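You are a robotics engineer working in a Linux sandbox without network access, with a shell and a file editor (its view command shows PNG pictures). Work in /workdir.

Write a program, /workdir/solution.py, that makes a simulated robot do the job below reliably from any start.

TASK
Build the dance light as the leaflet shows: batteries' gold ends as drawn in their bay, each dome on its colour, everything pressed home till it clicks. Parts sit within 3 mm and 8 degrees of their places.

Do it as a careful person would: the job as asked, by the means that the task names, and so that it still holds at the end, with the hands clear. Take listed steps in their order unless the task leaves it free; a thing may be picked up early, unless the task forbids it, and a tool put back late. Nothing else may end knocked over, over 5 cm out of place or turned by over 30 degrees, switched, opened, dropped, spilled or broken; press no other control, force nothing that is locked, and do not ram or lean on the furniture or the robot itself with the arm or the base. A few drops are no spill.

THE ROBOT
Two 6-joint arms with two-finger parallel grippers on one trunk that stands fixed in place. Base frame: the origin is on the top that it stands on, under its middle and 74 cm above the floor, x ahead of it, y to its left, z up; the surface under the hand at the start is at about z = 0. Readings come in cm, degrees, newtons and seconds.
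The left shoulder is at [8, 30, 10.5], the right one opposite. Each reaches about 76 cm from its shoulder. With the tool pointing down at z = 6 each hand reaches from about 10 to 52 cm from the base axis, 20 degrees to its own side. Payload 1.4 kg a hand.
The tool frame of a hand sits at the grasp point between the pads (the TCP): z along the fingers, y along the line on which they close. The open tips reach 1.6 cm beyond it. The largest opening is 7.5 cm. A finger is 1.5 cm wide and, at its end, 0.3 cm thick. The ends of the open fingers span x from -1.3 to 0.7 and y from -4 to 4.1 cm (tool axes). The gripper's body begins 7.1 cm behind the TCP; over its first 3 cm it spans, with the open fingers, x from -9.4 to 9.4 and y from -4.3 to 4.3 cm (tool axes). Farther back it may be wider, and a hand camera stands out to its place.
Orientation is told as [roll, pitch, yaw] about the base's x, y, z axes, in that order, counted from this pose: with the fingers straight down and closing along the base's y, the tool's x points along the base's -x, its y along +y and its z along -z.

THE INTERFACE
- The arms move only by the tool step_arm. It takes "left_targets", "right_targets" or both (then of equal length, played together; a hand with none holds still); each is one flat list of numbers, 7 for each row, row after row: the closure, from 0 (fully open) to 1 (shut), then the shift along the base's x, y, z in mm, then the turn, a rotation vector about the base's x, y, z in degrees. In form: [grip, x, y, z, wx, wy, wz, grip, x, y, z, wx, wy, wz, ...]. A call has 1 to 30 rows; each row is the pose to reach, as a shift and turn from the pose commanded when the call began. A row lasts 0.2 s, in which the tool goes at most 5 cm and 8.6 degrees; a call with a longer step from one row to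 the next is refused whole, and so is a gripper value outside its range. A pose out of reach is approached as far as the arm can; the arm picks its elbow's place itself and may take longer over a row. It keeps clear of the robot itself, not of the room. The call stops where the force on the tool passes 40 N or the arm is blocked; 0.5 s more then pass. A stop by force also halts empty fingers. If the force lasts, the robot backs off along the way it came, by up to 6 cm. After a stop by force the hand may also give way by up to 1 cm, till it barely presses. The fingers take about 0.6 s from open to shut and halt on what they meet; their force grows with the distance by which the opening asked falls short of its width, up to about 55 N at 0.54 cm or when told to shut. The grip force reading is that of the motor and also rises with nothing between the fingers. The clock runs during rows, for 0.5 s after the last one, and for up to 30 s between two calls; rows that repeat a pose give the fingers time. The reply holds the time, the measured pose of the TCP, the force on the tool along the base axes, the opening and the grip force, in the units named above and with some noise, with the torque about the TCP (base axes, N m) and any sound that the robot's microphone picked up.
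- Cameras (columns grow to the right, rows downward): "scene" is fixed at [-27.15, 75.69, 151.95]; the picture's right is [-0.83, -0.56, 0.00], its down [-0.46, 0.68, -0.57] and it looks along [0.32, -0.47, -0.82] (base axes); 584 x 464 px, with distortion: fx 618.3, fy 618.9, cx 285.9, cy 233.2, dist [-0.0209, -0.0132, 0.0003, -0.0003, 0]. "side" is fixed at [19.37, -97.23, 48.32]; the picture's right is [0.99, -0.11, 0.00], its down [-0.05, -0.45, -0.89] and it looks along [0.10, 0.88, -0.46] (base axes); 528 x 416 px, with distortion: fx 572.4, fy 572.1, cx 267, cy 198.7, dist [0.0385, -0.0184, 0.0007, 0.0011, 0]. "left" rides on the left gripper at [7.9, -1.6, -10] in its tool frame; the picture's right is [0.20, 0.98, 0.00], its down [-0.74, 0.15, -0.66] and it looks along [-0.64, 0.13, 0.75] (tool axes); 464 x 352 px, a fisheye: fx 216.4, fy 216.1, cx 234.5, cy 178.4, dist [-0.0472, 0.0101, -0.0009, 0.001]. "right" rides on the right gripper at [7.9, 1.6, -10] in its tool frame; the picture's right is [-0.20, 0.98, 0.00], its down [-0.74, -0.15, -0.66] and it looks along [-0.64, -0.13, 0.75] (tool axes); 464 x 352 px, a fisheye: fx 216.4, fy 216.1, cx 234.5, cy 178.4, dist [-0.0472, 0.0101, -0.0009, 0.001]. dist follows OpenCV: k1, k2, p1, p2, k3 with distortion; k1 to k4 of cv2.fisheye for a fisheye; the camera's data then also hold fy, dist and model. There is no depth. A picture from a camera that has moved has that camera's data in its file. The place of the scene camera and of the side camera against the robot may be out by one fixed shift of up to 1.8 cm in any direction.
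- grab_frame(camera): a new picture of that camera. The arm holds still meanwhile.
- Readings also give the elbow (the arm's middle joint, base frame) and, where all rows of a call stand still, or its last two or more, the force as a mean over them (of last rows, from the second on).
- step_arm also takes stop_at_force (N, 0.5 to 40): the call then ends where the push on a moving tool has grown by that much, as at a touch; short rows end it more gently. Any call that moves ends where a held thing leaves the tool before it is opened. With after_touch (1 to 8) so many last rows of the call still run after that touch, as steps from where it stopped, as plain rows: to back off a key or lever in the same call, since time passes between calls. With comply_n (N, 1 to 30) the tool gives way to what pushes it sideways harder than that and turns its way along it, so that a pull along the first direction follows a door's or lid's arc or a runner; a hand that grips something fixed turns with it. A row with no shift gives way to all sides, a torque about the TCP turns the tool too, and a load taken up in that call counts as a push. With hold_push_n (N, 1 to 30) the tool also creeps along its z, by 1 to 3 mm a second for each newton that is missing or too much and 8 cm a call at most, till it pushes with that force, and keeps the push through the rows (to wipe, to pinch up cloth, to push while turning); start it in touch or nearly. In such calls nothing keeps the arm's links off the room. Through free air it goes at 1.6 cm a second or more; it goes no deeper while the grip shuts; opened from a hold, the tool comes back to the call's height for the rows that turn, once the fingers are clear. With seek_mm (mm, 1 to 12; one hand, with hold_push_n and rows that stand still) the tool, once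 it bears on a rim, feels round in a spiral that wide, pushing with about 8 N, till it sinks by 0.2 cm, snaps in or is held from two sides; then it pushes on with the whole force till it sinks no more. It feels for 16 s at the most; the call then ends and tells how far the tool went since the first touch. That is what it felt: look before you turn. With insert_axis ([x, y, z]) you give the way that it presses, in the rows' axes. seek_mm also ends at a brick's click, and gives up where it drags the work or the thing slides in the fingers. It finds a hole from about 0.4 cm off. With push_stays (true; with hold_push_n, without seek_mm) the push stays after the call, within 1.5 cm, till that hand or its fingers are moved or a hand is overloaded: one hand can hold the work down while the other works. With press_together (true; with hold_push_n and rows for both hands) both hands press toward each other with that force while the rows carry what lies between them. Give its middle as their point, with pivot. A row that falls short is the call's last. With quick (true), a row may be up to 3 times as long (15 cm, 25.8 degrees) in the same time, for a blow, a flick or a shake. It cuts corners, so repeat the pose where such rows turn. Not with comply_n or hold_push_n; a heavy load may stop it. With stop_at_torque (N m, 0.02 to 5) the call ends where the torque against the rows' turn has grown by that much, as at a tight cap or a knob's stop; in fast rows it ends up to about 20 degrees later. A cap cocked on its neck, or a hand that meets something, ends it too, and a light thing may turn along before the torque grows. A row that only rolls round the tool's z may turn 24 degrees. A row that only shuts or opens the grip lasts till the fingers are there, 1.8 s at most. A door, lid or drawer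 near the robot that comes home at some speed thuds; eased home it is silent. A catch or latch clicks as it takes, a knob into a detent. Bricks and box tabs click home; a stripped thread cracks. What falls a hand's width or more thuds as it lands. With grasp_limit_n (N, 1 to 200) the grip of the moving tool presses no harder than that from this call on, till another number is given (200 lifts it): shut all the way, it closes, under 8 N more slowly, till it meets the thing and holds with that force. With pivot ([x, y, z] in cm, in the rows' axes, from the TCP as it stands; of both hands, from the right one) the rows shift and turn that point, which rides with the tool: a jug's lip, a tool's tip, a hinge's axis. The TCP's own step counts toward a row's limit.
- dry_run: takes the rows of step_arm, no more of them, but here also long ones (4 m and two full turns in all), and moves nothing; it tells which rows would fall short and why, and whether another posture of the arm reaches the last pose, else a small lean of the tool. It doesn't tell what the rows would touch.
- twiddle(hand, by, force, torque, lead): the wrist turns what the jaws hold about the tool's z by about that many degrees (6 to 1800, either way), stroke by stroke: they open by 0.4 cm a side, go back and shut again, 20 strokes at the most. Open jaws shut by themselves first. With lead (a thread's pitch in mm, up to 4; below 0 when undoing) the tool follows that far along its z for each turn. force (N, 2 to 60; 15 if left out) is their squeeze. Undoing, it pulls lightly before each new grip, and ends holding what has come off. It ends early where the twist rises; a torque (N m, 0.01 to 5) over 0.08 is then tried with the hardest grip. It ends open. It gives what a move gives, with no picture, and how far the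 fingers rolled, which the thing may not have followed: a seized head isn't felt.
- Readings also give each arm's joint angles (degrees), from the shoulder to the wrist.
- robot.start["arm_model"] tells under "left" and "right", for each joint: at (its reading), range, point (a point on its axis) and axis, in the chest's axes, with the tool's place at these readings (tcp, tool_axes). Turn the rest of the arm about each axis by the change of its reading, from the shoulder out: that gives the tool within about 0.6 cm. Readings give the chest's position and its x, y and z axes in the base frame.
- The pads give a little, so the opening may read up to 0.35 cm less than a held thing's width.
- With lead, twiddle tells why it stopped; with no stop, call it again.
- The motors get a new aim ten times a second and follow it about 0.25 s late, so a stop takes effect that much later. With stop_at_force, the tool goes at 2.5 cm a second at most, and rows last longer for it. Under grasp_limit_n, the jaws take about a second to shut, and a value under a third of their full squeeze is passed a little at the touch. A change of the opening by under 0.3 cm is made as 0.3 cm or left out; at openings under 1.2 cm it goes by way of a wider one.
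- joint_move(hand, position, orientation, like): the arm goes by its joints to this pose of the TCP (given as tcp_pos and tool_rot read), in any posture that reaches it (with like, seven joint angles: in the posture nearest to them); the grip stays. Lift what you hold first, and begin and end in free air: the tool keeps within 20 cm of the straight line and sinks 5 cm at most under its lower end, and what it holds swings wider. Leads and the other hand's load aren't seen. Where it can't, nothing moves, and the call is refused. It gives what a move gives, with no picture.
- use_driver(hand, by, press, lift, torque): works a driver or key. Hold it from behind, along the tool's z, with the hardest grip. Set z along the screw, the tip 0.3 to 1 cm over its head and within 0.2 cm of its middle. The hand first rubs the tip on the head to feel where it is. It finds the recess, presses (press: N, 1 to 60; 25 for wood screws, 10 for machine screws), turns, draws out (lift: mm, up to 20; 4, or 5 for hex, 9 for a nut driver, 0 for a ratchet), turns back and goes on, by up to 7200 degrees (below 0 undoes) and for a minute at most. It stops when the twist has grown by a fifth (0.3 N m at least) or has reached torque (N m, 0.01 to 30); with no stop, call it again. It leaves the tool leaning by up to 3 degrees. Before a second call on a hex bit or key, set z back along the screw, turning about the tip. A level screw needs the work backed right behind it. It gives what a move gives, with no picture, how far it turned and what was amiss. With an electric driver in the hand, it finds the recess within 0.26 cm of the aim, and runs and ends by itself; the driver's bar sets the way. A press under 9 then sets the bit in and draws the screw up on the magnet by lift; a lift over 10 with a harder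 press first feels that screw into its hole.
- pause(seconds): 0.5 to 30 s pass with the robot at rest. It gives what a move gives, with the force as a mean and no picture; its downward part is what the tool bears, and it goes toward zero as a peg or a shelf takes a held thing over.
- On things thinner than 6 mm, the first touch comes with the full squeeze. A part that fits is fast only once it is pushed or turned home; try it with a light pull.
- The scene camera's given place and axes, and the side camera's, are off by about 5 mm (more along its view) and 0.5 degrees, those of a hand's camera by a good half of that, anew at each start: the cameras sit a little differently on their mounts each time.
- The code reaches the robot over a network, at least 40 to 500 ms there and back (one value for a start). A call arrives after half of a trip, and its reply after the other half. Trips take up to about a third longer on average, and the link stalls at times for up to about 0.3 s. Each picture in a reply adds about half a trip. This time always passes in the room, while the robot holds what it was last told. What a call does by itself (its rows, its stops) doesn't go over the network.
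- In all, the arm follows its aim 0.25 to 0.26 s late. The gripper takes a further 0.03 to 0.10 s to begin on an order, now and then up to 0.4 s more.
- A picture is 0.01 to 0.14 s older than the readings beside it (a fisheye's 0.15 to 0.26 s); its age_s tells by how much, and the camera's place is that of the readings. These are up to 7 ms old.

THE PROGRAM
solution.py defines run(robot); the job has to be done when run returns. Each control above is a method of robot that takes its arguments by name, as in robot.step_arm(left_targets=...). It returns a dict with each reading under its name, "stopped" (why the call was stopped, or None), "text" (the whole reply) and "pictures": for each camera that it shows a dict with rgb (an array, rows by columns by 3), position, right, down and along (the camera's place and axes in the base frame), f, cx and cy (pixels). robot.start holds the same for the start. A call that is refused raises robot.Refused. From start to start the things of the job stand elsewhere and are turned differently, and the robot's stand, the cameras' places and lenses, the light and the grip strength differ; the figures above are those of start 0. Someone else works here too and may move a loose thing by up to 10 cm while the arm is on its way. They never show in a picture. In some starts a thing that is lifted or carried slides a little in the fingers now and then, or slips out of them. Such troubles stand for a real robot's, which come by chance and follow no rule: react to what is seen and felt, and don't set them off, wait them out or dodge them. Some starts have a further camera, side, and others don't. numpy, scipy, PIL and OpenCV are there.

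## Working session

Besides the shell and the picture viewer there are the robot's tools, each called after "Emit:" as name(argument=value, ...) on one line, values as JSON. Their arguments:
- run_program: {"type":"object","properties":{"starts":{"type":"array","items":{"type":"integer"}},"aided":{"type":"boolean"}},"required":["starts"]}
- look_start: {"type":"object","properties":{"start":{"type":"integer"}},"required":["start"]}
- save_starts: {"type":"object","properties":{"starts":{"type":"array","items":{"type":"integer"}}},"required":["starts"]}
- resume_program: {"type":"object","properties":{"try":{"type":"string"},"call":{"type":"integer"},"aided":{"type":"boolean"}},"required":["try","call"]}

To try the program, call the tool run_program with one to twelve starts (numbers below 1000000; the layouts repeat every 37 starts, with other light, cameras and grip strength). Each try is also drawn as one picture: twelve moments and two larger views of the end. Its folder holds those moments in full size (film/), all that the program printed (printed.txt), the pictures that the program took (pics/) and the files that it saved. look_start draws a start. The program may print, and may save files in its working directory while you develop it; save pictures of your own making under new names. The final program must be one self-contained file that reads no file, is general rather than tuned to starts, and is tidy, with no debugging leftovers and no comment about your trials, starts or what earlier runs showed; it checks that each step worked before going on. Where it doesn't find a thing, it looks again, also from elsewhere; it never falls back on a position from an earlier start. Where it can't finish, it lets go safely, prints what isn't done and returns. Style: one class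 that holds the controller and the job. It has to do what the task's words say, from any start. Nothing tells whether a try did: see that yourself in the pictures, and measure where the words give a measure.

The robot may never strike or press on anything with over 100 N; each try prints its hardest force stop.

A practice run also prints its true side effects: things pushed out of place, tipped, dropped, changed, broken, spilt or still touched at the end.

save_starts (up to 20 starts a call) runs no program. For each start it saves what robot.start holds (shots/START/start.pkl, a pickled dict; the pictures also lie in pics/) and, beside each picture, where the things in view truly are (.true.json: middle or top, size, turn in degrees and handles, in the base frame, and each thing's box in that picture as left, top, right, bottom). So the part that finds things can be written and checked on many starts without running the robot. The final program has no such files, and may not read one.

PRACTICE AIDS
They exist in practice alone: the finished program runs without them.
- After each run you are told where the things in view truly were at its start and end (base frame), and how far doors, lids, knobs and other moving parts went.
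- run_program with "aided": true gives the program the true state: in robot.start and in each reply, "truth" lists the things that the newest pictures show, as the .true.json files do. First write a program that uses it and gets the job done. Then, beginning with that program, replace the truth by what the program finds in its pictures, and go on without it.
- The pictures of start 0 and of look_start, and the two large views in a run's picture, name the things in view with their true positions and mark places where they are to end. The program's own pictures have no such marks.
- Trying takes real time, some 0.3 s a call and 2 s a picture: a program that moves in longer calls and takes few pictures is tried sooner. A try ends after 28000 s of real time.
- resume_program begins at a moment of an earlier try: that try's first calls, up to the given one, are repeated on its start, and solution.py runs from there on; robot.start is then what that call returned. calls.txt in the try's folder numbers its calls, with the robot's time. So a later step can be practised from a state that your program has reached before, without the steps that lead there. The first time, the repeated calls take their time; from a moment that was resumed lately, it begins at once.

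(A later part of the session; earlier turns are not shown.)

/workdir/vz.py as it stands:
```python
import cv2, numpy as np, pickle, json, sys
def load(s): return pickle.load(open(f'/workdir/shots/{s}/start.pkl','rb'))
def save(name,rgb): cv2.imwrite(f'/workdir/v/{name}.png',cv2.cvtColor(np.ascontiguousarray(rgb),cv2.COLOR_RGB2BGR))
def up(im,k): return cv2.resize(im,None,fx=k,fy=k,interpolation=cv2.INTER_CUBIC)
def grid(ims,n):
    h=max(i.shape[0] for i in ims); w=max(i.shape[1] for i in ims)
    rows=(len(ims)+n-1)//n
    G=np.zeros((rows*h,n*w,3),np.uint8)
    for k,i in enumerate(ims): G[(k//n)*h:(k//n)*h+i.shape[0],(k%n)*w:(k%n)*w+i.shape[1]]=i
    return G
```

View /workdir/v/a.png

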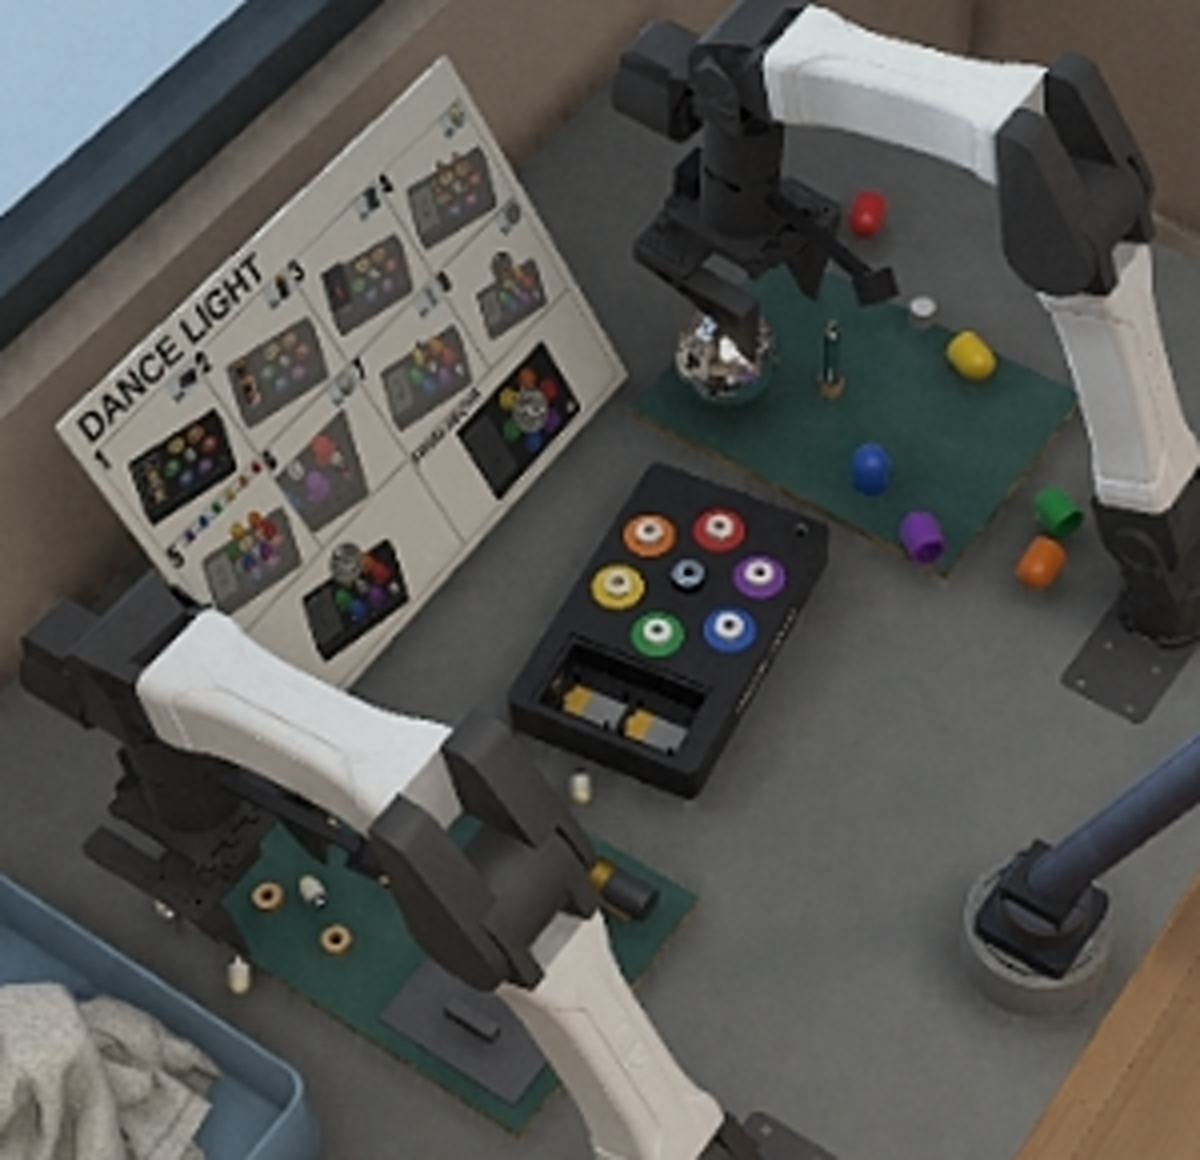

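View /workdir/v/b.png

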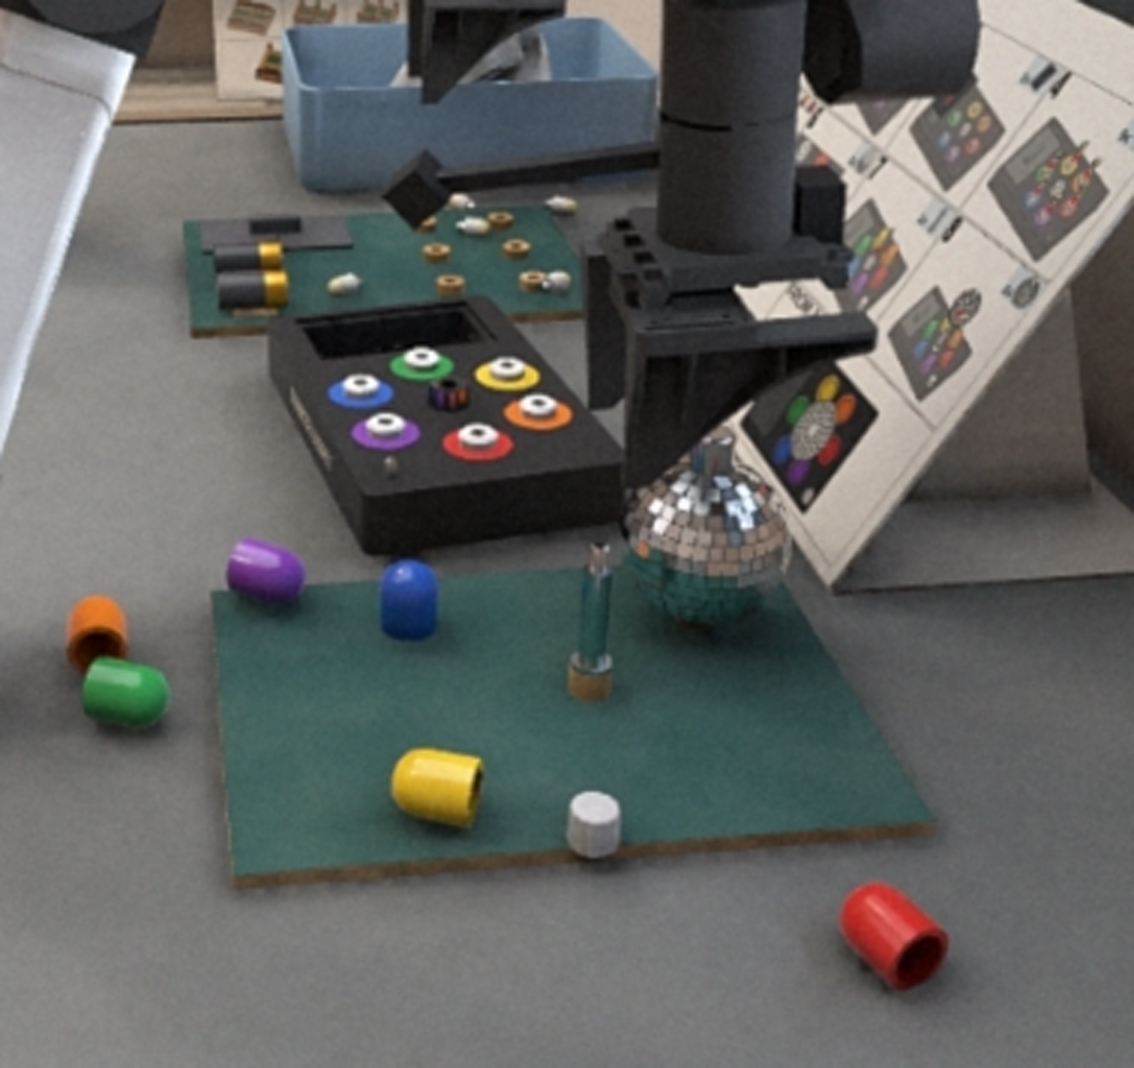

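```bash
cd /workdir; python3 -c "
from vz import *
for g in range(0,37,9):
    ims=[]
    for s in range(g,min(g+9,37)):
        im=load(s)['pictures']['scene']['rgb'].copy()
        cv2.putText(im,str(s),(5,25),0,0.9,(255,255,0),2); ims.append(im)
    save(f'sc{g}',grid(ims,3))
"
```

```text
(no output)
```

View /workdir/v/sc0.png

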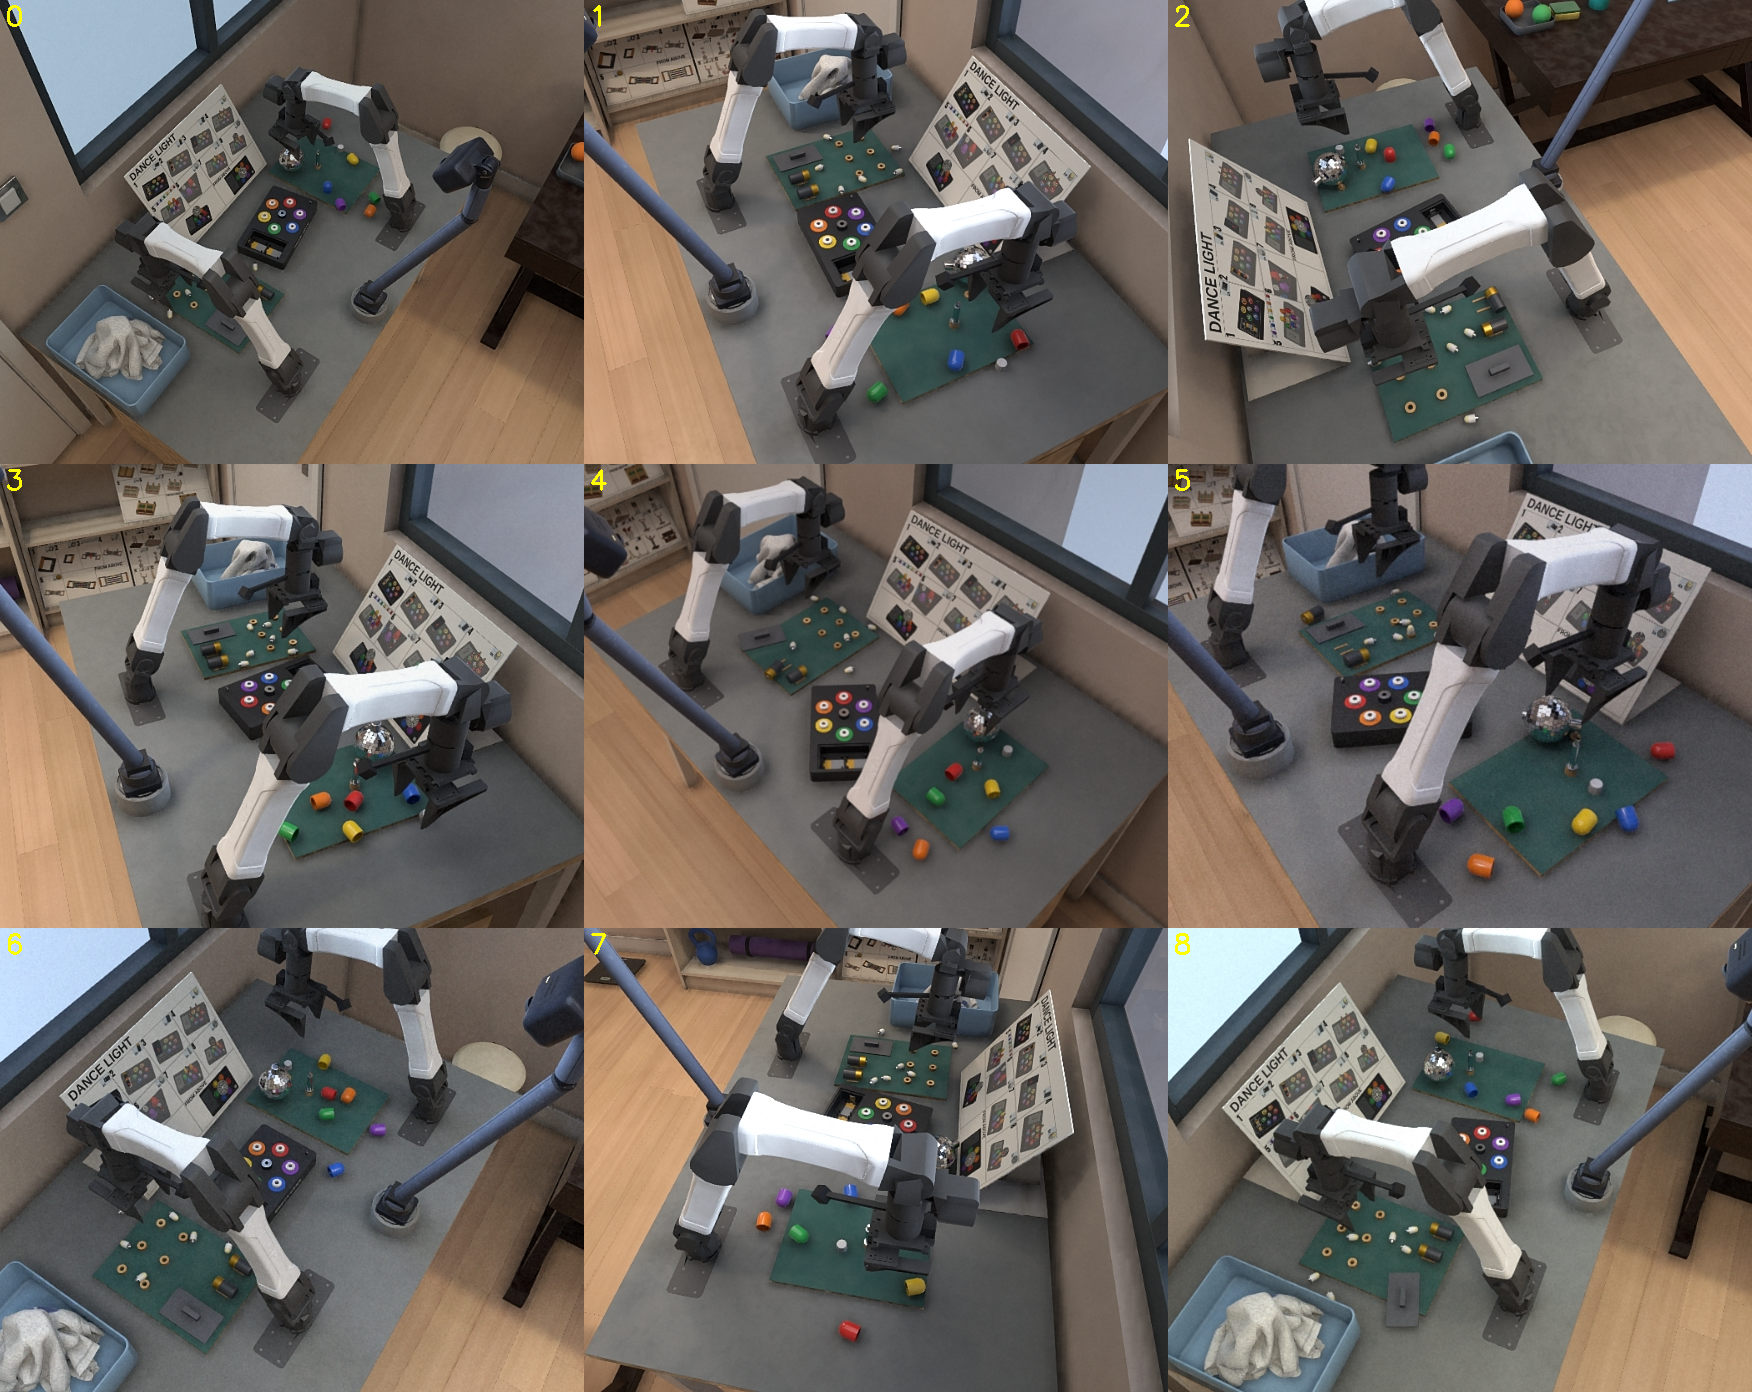

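View /workdir/v/sc9.png

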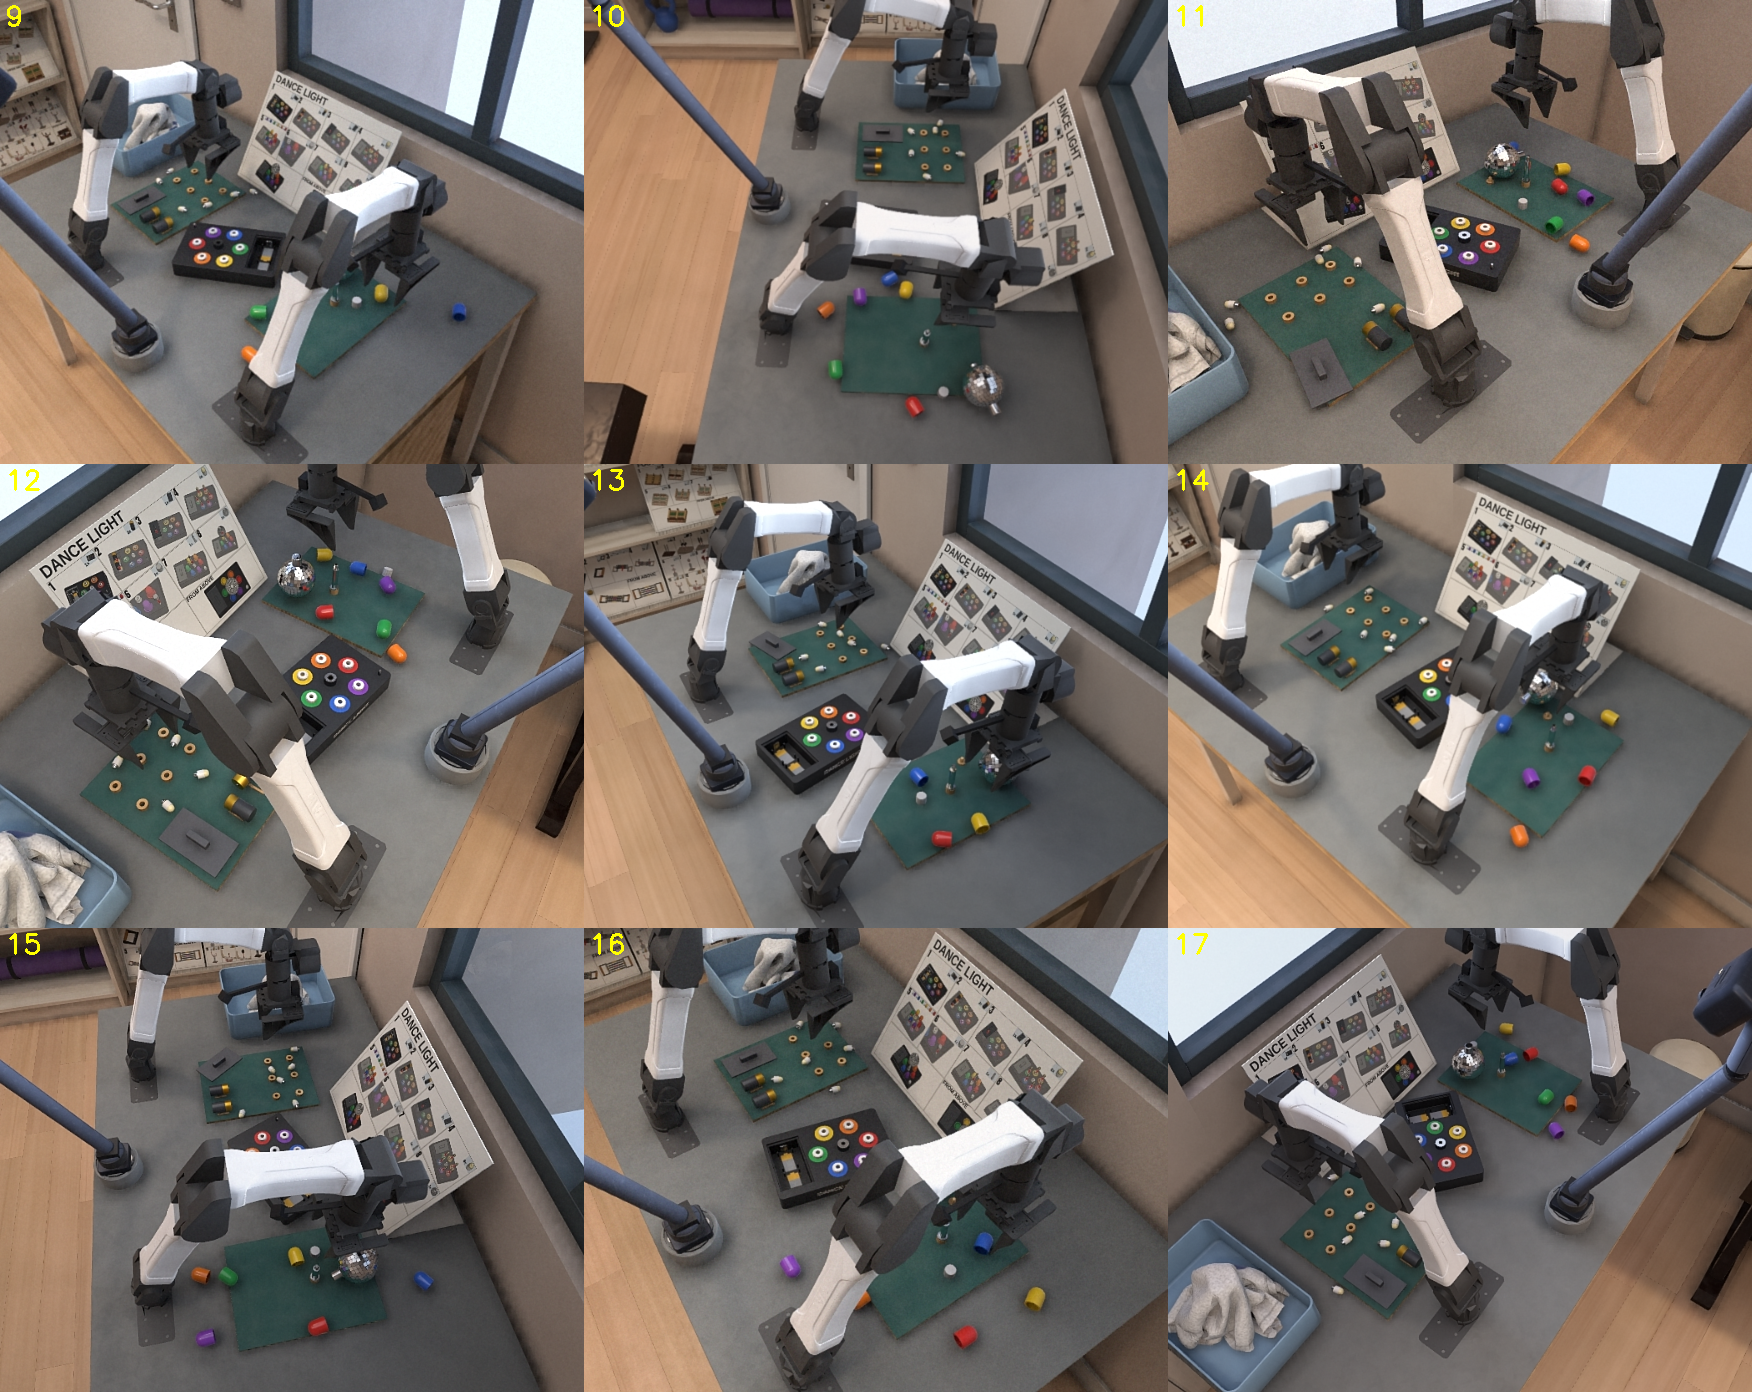

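```bash
cd /workdir; python3 -c "
from vz import *
import json
for s in range(37):
    t=json.load(open(f'shots/{s}/pics/000_scene.true.json'))['things']
    P=load(s)
    print(s,P['pictures']['side']['position'],[ (round(x['centre'][0]),round(x['centre'][1]),x['centre'][2],x['tilt']) for x in t if 'bulb' in x['name']])
    print('      D',[ (round(x['centre'][0]),round(x['centre'][1]),x['centre'][2],x['tilt']) for x in t if 'dome' in x['name']])
"
python3 -c "
from vz import *
for g in range(0,37,12):
    ims=[]
    for s in range(g,min(g+12,37)):
        im=load(s)['pictures']['right']['rgb'].copy()[::-1,::-1].copy()
        cv2.putText(im,str(s),(5,25),0,0.9,(255,255,0),2); ims.append(im)
    save(f'r{g}',grid(ims,4))
"
```

```text
0 [ 19.37 -97.23  48.32] [(44, 32, 0.7, 90), (33, 7, 0.7, 90), (43, 24, 1.5, 90), (47, 13, 1.5, 90), (51, 30, 0.7, 90), (32, 14, 1.5, 90)]
      D [(45, -51, 1.4, 90), (15, -27, 1.4, 90), (30, -42, 2.2, 90), (17, -33, 1.4, 90), (30, -28, 2.5, 0), (24, -25, 2.2, 90)]
1 [-50.21  86.37  62.52] [(31, 30, 1.5, 90), (52, 29, 0.7, 90), (48, 20, 1.5, 90), (39, 22, 1.5, 90), (33, 20, 1.5, 90), (38, 40, 1.5, 90)]
      D [(47, -33, 2.2, 90), (30, -16, 2.2, 90), (37, -17, 2.2, 90), (17, -31, 1.4, 90), (33, -32, 2.2, 90), (16, -16, 1.4, 90)]
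2 [-12.51  73.66  47.8 ] [(36, 42, 0.7, 90), (30, 27, 1.5, 90), (36, 20, 1.5, 90), (34, 29, 1.5, 90), (33, 21, 1.5, 90), (49, 26, 1.5, 90)]
      D [(30, -24, 2.5, 0), (18, -26, 1.4, 90), (34, -28, 2.2, 90), (16, -20, 1.4, 90), (34, -14, 2.2, 90), (17, -32, 1.4, 90)]
3 [-45.81  97.47  58.03] [(38, 44, 1.5, 90), (31, 30, 1.5, 90), (41, 37, 1.5, 90), (44, 30, 1.5, 90), (42, 43, 1.5, 90), (34, 33, 1.5, 90)]
      D [(36, -18, 2.2, 90), (30, -16, 2.2, 90), (32, -24, 2.2, 88), (22, -20, 2.2, 90), (46, -20, 2.2, 90), (17, -14, 1.4, 90)]
4 [-23.3  -84.11  36.17] [(51, 13, 0.7, 90), (31, 21, 1.5, 90), (43, 14, 1.5, 90), (49, 23, 1.5, 90), (47, 32, 0.7, 90), (37, 6, 0.7, 90)]
      D [(33, -32, 2.2, 90), (15, -40, 1.4, 90), (36, -40, 2.2, 90), (25, -34, 2.2, 90), (29, -48, 1.4, 90), (16, -33, 1.4, 90)]
5 [-18.38 105.9   55.71] [(31, 16, 1.5, 90), (36, 14, 1.5, 90), (44, 10, 1.5, 90), (40, 14, 2.2, 0), (47, 32, 0.7, 90), (41, 18, 1.5, 90)]
      D [(53, -40, 1.4, 90), (15, -38, 1.4, 90), (31, -43, 2.2, 90), (24, -36, 2.2, 90), (37, -46, 1.6, 114), (18, -29, 1.4, 90)]
6 [-30.03  64.06  44.24] [(33, 28, 1.5, 90), (50, 30, 0.7, 90), (25, 26, 1.5, 90), (36, 40, 1.5, 90), (39, 26, 1.5, 90), (43, 37, 1.5, 90)]
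      D [(29, -20, 2.2, 90), (24, -22, 2.2, 90), (35, -29, 2.2, 91), (26, -15, 2.2, 90), (16, -3, 1.4, 90), (14, -18, 1.4, 90)]
7 [  4.93  -2.86 105.57] [(40, 26, 1.5, 90), (51, 41, 0.7, 90), (31, 22, 1.5, 90), (29, 43, 0.7, 90), (34, 23, 1.5, 90), (37, 28, 1.5, 90)]
      D [(38, -41, 1.4, 90), (16, -23, 1.4, 90), (48, -31, 2.2, 90), (24, -25, 2.2, 90), (32, -14, 2.2, 87), (19, -17, 1.4, 90)]
8 [ -7.36 124.31  38.98] [(32, 24, 1.5, 90), (46, 42, 0.7, 90), (40, 44, 0.7, 90), (34, 28, 1.5, 90), (42, 31, 1.5, 90), (31, 29, 1.5, 90)]
      D [(45, -43, 1.4, 90), (19, -16, 1.4, 90), (49, -31, 2.2, 90), (16, -29, 1.4, 90), (35, -17, 2.2, 90), (24, -18, 2.2, 90)]
9 [-43.72  99.89  68.36] [(52, 23, 0.7, 90), (47, 25, 1.5, 90), (41, 47, 0.7, 90), (36, 44, 1.5, 90), (39, 27, 1.5, 90), (33, 30, 1.5, 90)]
      D [(33, -14, 2.2, 90), (15, -17, 1.4, 90), (46, -25, 2.2, 90), (24, -10, 2.2, 90), (55, -39, 1.4, 90), (18, -24, 1.4, 90)]
10 [-104.84  153.36   83.17] [(44, 30, 1.5, 90), (36, 26, 1.5, 90), (43, 27, 1.5, 90), (40, 10, 1.5, 90), (36, 18, 1.5, 90), (49, 19, 1.5, 90)]
      D [(36, -47, 1.4, 90), (17, -27, 1.4, 90), (34, -23, 1.9, 69), (20, -40, 1.4, 90), (30, -20, 1.4, 90), (24, -25, 2.2, 88)]
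11 [-20.19 -66.51  32.79] [(46, 27, 0.7, 90), (43, 30, 1.5, 90), (44, 47, 0.7, 90), (26, 29, 1.5, 90), (37, 25, 1.5, 90), (41, 49, 0.7, 90)]
      D [(26, -22, 2.2, 90), (12, -10, 1.4, 90), (30, -29, 2.2, 91), (18, -11, 2.2, 90), (44, -27, 2.2, 90), (20, -23, 2.2, 90)]
12 [-55.45  83.05  54.07] [(48, 33, 1.5, 90), (43, 24, 1.5, 90), (49, 20, 1.5, 90), (36, 34, 1.5, 90), (49, 24, 1.5, 90), (35, 27, 1.5, 90)]
      D [(36, -16, 2.2, 90), (18, -15, 1.4, 90), (45, -32, 2.2, 90), (23, -18, 2.2, 90), (37, -32, 2.2, 90), (28, -31, 2.2, 90)]
13 [-59.75  89.16  53.17] [(52, 23, 0.7, 90), (45, 28, 1.5, 90), (33, 23, 1.5, 90), (44, 33, 1.5, 90), (42, 39, 1.5, 90), (31, 29, 1.5, 90)]
      D [(30, -33, 2.2, 90), (24, -15, 2.2, 90), (38, -33, 2.2, 88), (16, -17, 1.4, 90), (34, -18, 2.2, 90), (16, -23, 1.4, 90)]
14 [ -12.41 -111.36   61.52] [(47, 28, 1.5, 90), (48, 10, 1.5, 90), (37, 32, 0.7, 90), (36, 10, 1.5, 90), (39, 12, 1.5, 90), (36, 18, 1.5, 90)]
      D [(37, -44, 2.2, 90), (18, -42, 1.4, 90), (53, -39, 1.4, 90), (15, -24, 1.4, 90), (36, -24, 2.2, 90), (29, -36, 2.2, 90)]
15 [11.42 79.88 31.67] [(45, 23, 1.5, 90), (30, 10, 1.5, 90), (44, 10, 1.5, 90), (48, 29, 1.5, 90), (40, 23, 1.5, 90), (42, 19, 1.5, 90)]
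      D [(36, -44, 2.2, 90), (16, -29, 1.4, 90), (35, -29, 2.2, 90), (21, -31, 2.2, 90), (59, -39, 1.4, 90), (15, -41, 1.4, 90)]
16 [-39.57 -98.88  61.63] [(51, 35, 0.9, 112), (43, 40, 1.5, 90), (30, 27, 1.5, 90), (39, 28, 1.5, 90), (40, 18, 0.7, 90), (49, 26, 1.5, 90)]
      D [(31, -40, 1.4, 90), (19, -26, 1.4, 90), (45, -42, 1.4, 90), (24, -20, 2.2, 90), (44, -29, 2.2, 90), (12, -14, 1.4, 90)]
17 [-33.62 109.11  46.63] [(33, 33, 1.5, 90), (46, 23, 0.7, 90), (28, 24, 1.5, 90), (28, 42, 0.7, 90), (27, 29, 1.5, 90), (35, 27, 1.5, 90)]
      D [(30, -33, 2.2, 90), (14, -26, 1.4, 90), (41, -38, 1.4, 90), (20, -23, 2.2, 90), (34, -28, 2.2, 90), (13, -17, 1.4, 90)]
18 [ 11.61 -12.15  99.35] [(40, 33, 1.5, 90), (40, 47, 0.7, 90), (47, 30, 1.5, 90), (30, 29, 1.5, 90), (31, 34, 1.5, 90), (37, 42, 1.5, 90)]
      D [(39, -10, 2.2, 89), (18, -25, 1.4, 90), (49, -22, 2.2, 88), (29, -18, 2.2, 90), (50, -17, 2.2, 91), (19, -16, 1.4, 90)]
19 [-30.13 141.56  72.36] [(26, 28, 1.5, 90), (26, 21, 1.5, 90), (48, 25, 0.7, 90), (46, 32, 1.0, 129), (36, 15, 0.7, 90), (36, 33, 1.5, 90)]
      D [(28, -20, 2.2, 90), (18, -14, 2.2, 90), (31, -40, 1.4, 90), (14, -22, 1.4, 91), (29, -29, 2.2, 90), (22, -28, 2.2, 90)]
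20 [-69.49 128.97  51.28] [(49, 22, 1.5, 90), (32, 29, 1.5, 90), (44, 20, 1.5, 90), (37, 33, 1.5, 90), (40, 39, 1.5, 90), (35, 42, 0.7, 90)]
      D [(51, -30, 1.9, 69), (28, -30, 2.2, 90), (36, -29, 2.2, 90), (17, -20, 1.4, 90), (34, -18, 2.2, 90), (20, -27, 1.4, 90)]
21 [-14.41 -87.17  44.71] [(44, 37, 0.7, 90), (28, 17, 1.5, 90), (33, 12, 0.7, 90), (47, 11, 0.7, 90), (30, 26, 1.5, 90), (42, 34, 1.5, 90)]
      D [(38, -29, 2.2, 90), (22, -20, 2.2, 90), (32, -35, 2.2, 90), (23, -34, 2.2, 90), (36, -22, 2.2, 90), (15, -25, 1.4, 90)]
22 [ -2.7  -13.76 100.36] [(34, 27, 1.5, 90), (42, 37, 1.5, 90), (36, 39, 1.5, 90), (46, 21, 1.5, 90), (34, 21, 1.5, 90), (42, 22, 1.5, 90)]
      D [(38, -16, 2.2, 90), (19, -28, 1.4, 90), (39, -34, 2.2, 88), (26, -26, 2.2, 90), (42, -29, 2.2, 90), (20, -18, 1.4, 90)]
23 [-78.52 123.72  51.86] [(33, 13, 1.5, 90), (37, 22, 1.5, 90), (50, 12, 1.5, 90), (49, 21, 1.5, 90), (43, 17, 1.5, 90), (31, 18, 1.5, 90)]
      D [(38, -39, 2.2, 90), (29, -26, 2.2, 90), (48, -44, 2.2, 90), (17, -41, 1.4, 90), (32, -32, 2.2, 90), (18, -34, 1.4, 90)]
24 [ 22.29 -73.91  41.  ] [(50, 38, 1.5, 90), (30, 39, 1.5, 90), (44, 49, 1.5, 90), (37, 50, 1.5, 90), (41, 34, 1.5, 90), (30, 32, 1.5, 90)]
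      D [(28, -28, 1.4, 90), (25, -12, 2.2, 90), (38, -5, 2.2, 90), (19, -15, 1.4, 90), (31, -6, 2.2, 90), (15, -4, 1.4, 90)]
25 [-81.11 100.57  71.78] [(51, 20, 0.7, 90), (52, 13, 0.7, 90), (38, 11, 1.5, 90), (32, 13, 1.5, 90), (46, 29, 1.5, 90), (43, 24, 1.5, 90)]
      D [(33, -47, 1.4, 90), (25, -33, 2.2, 90), (32, -34, 2.2, 90), (12, -45, 1.4, 90), (39, -42, 2.2, 90), (17, -30, 1.4, 90)]
26 [32.84 93.45 51.22] [(26, 28, 1.5, 90), (46, 43, 0.8, 108), (39, 23, 0.7, 90), (36, 41, 1.5, 90), (30, 40, 1.5, 90), (30, 26, 1.5, 90)]
      D [(33, -29, 2.2, 90), (14, -13, 1.4, 90), (28, -12, 2.2, 90), (19, -12, 2.2, 90), (39, -23, 2.2, 90), (13, -25, 1.4, 90)]
27 [35.08 90.84 53.19] [(18, 24, 0.9, 62), (37, 40, 1.5, 90), (34, 48, 0.7, 90), (27, 32, 1.5, 90), (29, 29, 1.5, 90), (44, 36, 1.5, 90)]
      D [(31, -13, 2.2, 90), (13, -15, 1.4, 90), (32, -29, 2.2, 90), (23, -26, 2.2, 90), (29, -2, 1.4, 90), (25, -18, 2.2, 90)]
28 [-21.78 118.54  48.41] [(35, 21, 0.7, 90), (38, 32, 1.5, 90), (42, 25, 1.5, 90), (34, 31, 1.5, 90), (31, 41, 1.5, 90), (38, 38, 1.5, 90)]
      D [(29, -20, 2.2, 90), (21, -16, 2.2, 90), (35, -26, 2.2, 90), (17, -26, 2.2, 90), (31, -10, 2.2, 90), (13, -19, 1.4, 90)]
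29 [ -2.73 120.86  57.16] [(34, 28, 1.5, 90), (48, 23, 1.5, 90), (32, 25, 1.5, 90), (42, 23, 1.5, 90), (35, 22, 1.5, 90), (36, 41, 0.9, 112)]
      D [(39, -18, 2.2, 90), (16, -27, 1.4, 90), (45, -30, 2.2, 90), (23, -24, 2.2, 88), (34, -27, 2.2, 90), (16, -17, 1.4, 90)]
30 [-47.96  95.4   67.15] [(32, 35, 1.5, 90), (31, 30, 1.5, 90), (46, 37, 1.5, 90), (34, 41, 1.5, 90), (49, 31, 1.5, 90), (51, 50, 0.8, 73)]
      D [(47, -24, 2.2, 90), (30, -18, 2.2, 90), (36, -38, 1.4, 90), (18, -14, 1.4, 90), (36, -3, 1.9, 68), (18, -9, 1.4, 90)]
31 [-73.59 118.61  77.13] [(44, 26, 1.5, 90), (32, 26, 1.5, 90), (44, 28, 1.5, 90), (42, 40, 1.5, 90), (40, 20, 1.5, 90), (32, 30, 1.5, 90)]
      D [(43, -33, 2.2, 90), (18, -24, 1.4, 90), (38, -32, 2.2, 90), (19, -17, 1.5, 110), (30, -37, 1.4, 90), (29, -30, 2.2, 90)]
32 [30.88 90.99 48.83] [(38, 15, 0.7, 90), (34, 21, 1.5, 90), (42, 22, 1.5, 90), (52, 25, 0.7, 90), (23, 22, 1.5, 90), (49, 36, 1.5, 90)]
      D [(33, -29, 2.2, 90), (15, -24, 1.4, 90), (44, -29, 2.2, 90), (30, -14, 2.2, 90), (40, -34, 2.2, 91), (28, -20, 2.2, 90)]
33 [-10.05  90.39  50.  ] [(36, 50, 1.5, 90), (40, 30, 1.5, 90), (34, 31, 1.5, 90), (47, 52, 0.7, 90), (52, 49, 0.7, 90), (33, 40, 1.5, 90)]
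      D [(47, -6, 2.2, 90), (16, -12, 1.4, 90), (48, -34, 1.4, 90), (18, -6, 1.4, 90), (38, -19, 2.2, 90), (21, -13, 2.2, 86)]
34 [ 1.53 86.28 52.15] [(43, 30, 1.5, 90), (30, 33, 1.5, 90), (38, 41, 1.5, 90), (42, 43, 1.5, 90), (49, 31, 1.5, 90), (49, 35, 1.5, 90)]
      D [(44, -24, 2.2, 87), (17, -22, 1.4, 90), (33, -28, 1.4, 90), (9, -12, 1.4, 90), (34, -7, 2.2, 90), (25, -10, 2.2, 90)]
35 [-41.55 -90.56  48.81] [(41, 43, 1.5, 90), (40, 49, 1.5, 90), (45, 52, 0.7, 90), (43, 40, 1.5, 90), (47, 42, 1.5, 90), (47, 37, 1.5, 90)]
      D [(31, -11, 2.2, 90), (22, -5, 2.2, 90), (36, -22, 2.2, 90), (22, -19, 2.2, 90), (36, -3, 1.9, 69), (28, -21, 2.2, 90)]
36 [-28.08  68.31  45.33] [(47, 22, 1.5, 90), (33, 29, 1.5, 90), (34, 24, 1.5, 90), (46, 34, 1.5, 90), (42, 22, 1.5, 90), (40, 42, 0.7, 90)]
      D [(55, -33, 1.4, 90), (15, -17, 1.4, 90), (42, -41, 1.4, 90), (29, -19, 2.2, 90), (43, -28, 2.2, 90), (22, -23, 2.2, 91)]
```

View /workdir/v/r0.png

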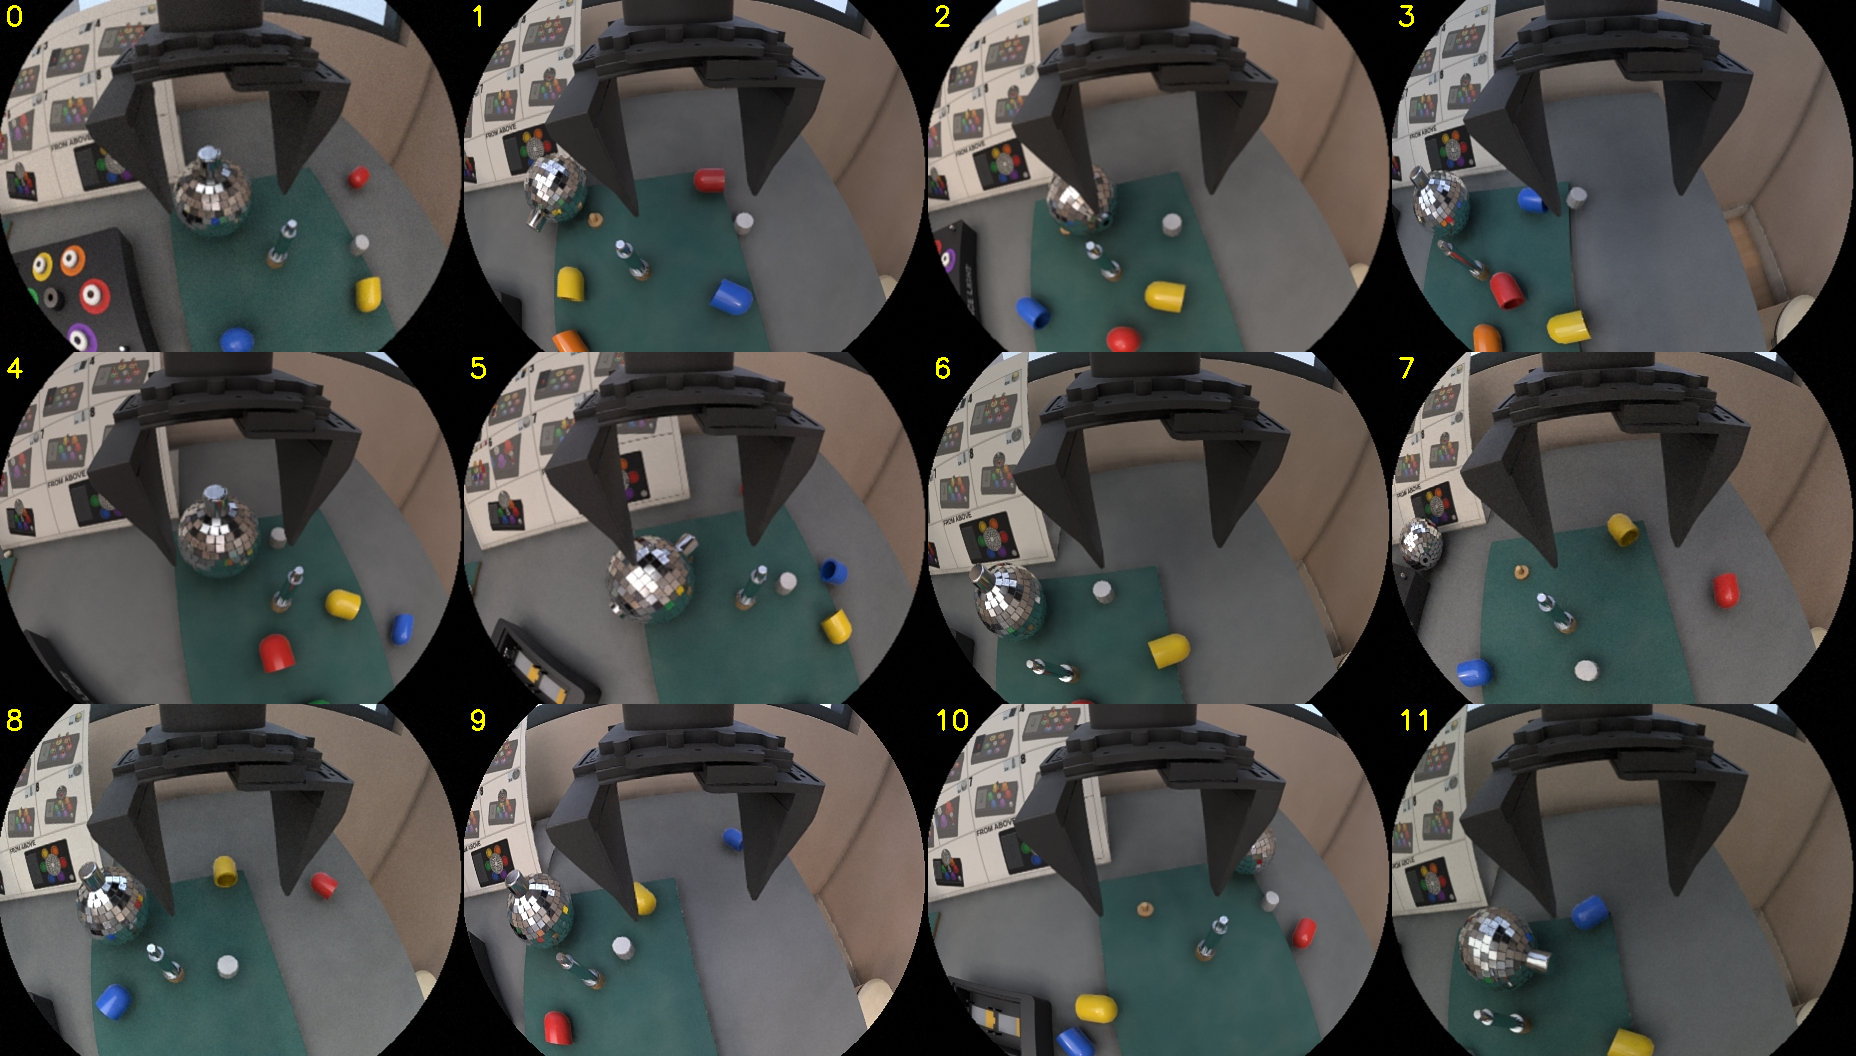

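```bash
cd /workdir; cat > xlib.py <<'EOF'
import numpy as np, pickle, time
from scipy.spatial.transform import Rotation as Rot
R0=np.diag([-1.,1,-1])
def rpy2R(r): return Rot.from_euler('xyz',r,degrees=True).as_matrix()@R0
def R2rpy(R): return Rot.from_matrix(R@R0).as_euler('xyz',degrees=True)
class X:
    def __init__(s,robot):
        s.r=robot; s.o=robot.start; s.g={'left':0,'right':0}; s.log=[]; s.t0=time.time()
    def pose(s,h): return np.array(s.o[h+'_tcp_pos']),rpy2R(s.o[h+'_tool_rot'])
    def call(s,name,tag='',**k):
        t=time.time()
        o=getattr(s.r,name)(**k)
        s.log.append((name,tag,k,o))
        if 'left_tcp_pos' in o: s.o=o
        s.dt=time.time()-t
        return o
    def rel(s,h,dp,dr=(0,0,0),v=3.,w=7.,hold=0,**k):
        dp=np.array(dp,float);dr=np.array(dr,float)
        n=int(max(1,np.ceil(np.linalg.norm(dp)/v),np.ceil(np.linalg.norm(dr)/w)))
        rows=[]
        for i in list(range(1,n+1))+[n]*hold: rows+=[s.g[h],*(dp*10*i/n),*(dr*i/n)]
        return s.call('step_arm',**{h+'_targets':[float(x) for x in rows]},**k)
    def go(s,h,p,rpy,it=1,**k):
        R=rpy2R(rpy) if np.ndim(rpy)==1 else rpy
        for i in range(it):
            p0,R0_=s.pose(h)
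            o=s.rel(h,np.array(p)-p0,Rot.from_matrix(R@R0_.T).as_rotvec(degrees=True),**k)
            s.show(h)
        return o
    def show(s,h,tag=''):
        o=s.o
        print(tag,f"t={o['time']} dt={s.dt:.1f}",h[0],o[h+'_tcp_pos'],o[h+'_tool_rot'],'F',o[h+'_ft_force'],'w',o[h+'_gripper_width'],o[h+'_grip_force'],'q',o[h+'_joint angles'],o['stopped'] or '',list(o.get('pictures',{})))
    def pic(s,c,tag=''):
        return s.call('grab_frame',tag,camera=c)
    def dump(s): pickle.dump(s.log,open('log.pkl','wb'))
EOF
cat > solution.py <<'EOF'
import sys, os
print(os.getcwd(), os.listdir('.'), os.path.exists('/workdir/xlib.py'), __file__)
sys.path.insert(0,'/workdir')
from xlib import *
def run(robot):
    x=X(robot)
    print(dir(robot))
    o=x.go('left',[36,25,22],[0,-20,0])
    print(o['text']); print(o.keys())
    o=x.go('left',[48,8,20],[0,-60,0])
    o=x.pic('left'); print(o['text'], o.keys(), x.dt)
    x.go('left',[52,8,18],[0,-55,0]); x.pic('left')
    x.go('left',[55,8,25],[0,-55,0]); x.pic('left')
    x.go('left',[55,0,25],[0,-55,0]); x.pic('left')
    x.go('left',[55,-9,25],[0,-55,0]); x.pic('left')
    x.go('left',[50,-9,18],[0,-55,0]); x.pic('left')
    x.go('left',[50,0,18],[0,-55,0]); x.pic('left')
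    x.go('left',[38,-2,14],[0,0,0],it=3); x.pic('left')
    x.go('left',[38,0,9],[0,15,0],it=2); x.pic('left')
    x.go('left',[38,-10,9],[0,15,0],it=2); x.pic('left')
    x.go('left',[34,14,12],[0,0,0],it=1)
    x.go('left',[33,14,6],[0,0,0],it=2); x.pic('left')
    x.go('left',[28,20,7],[0,0,0],it=2); x.pic('left')
    x.pic('side'); x.pic('scene')
    x.dump()
EOF
```

```text
(no output)
```

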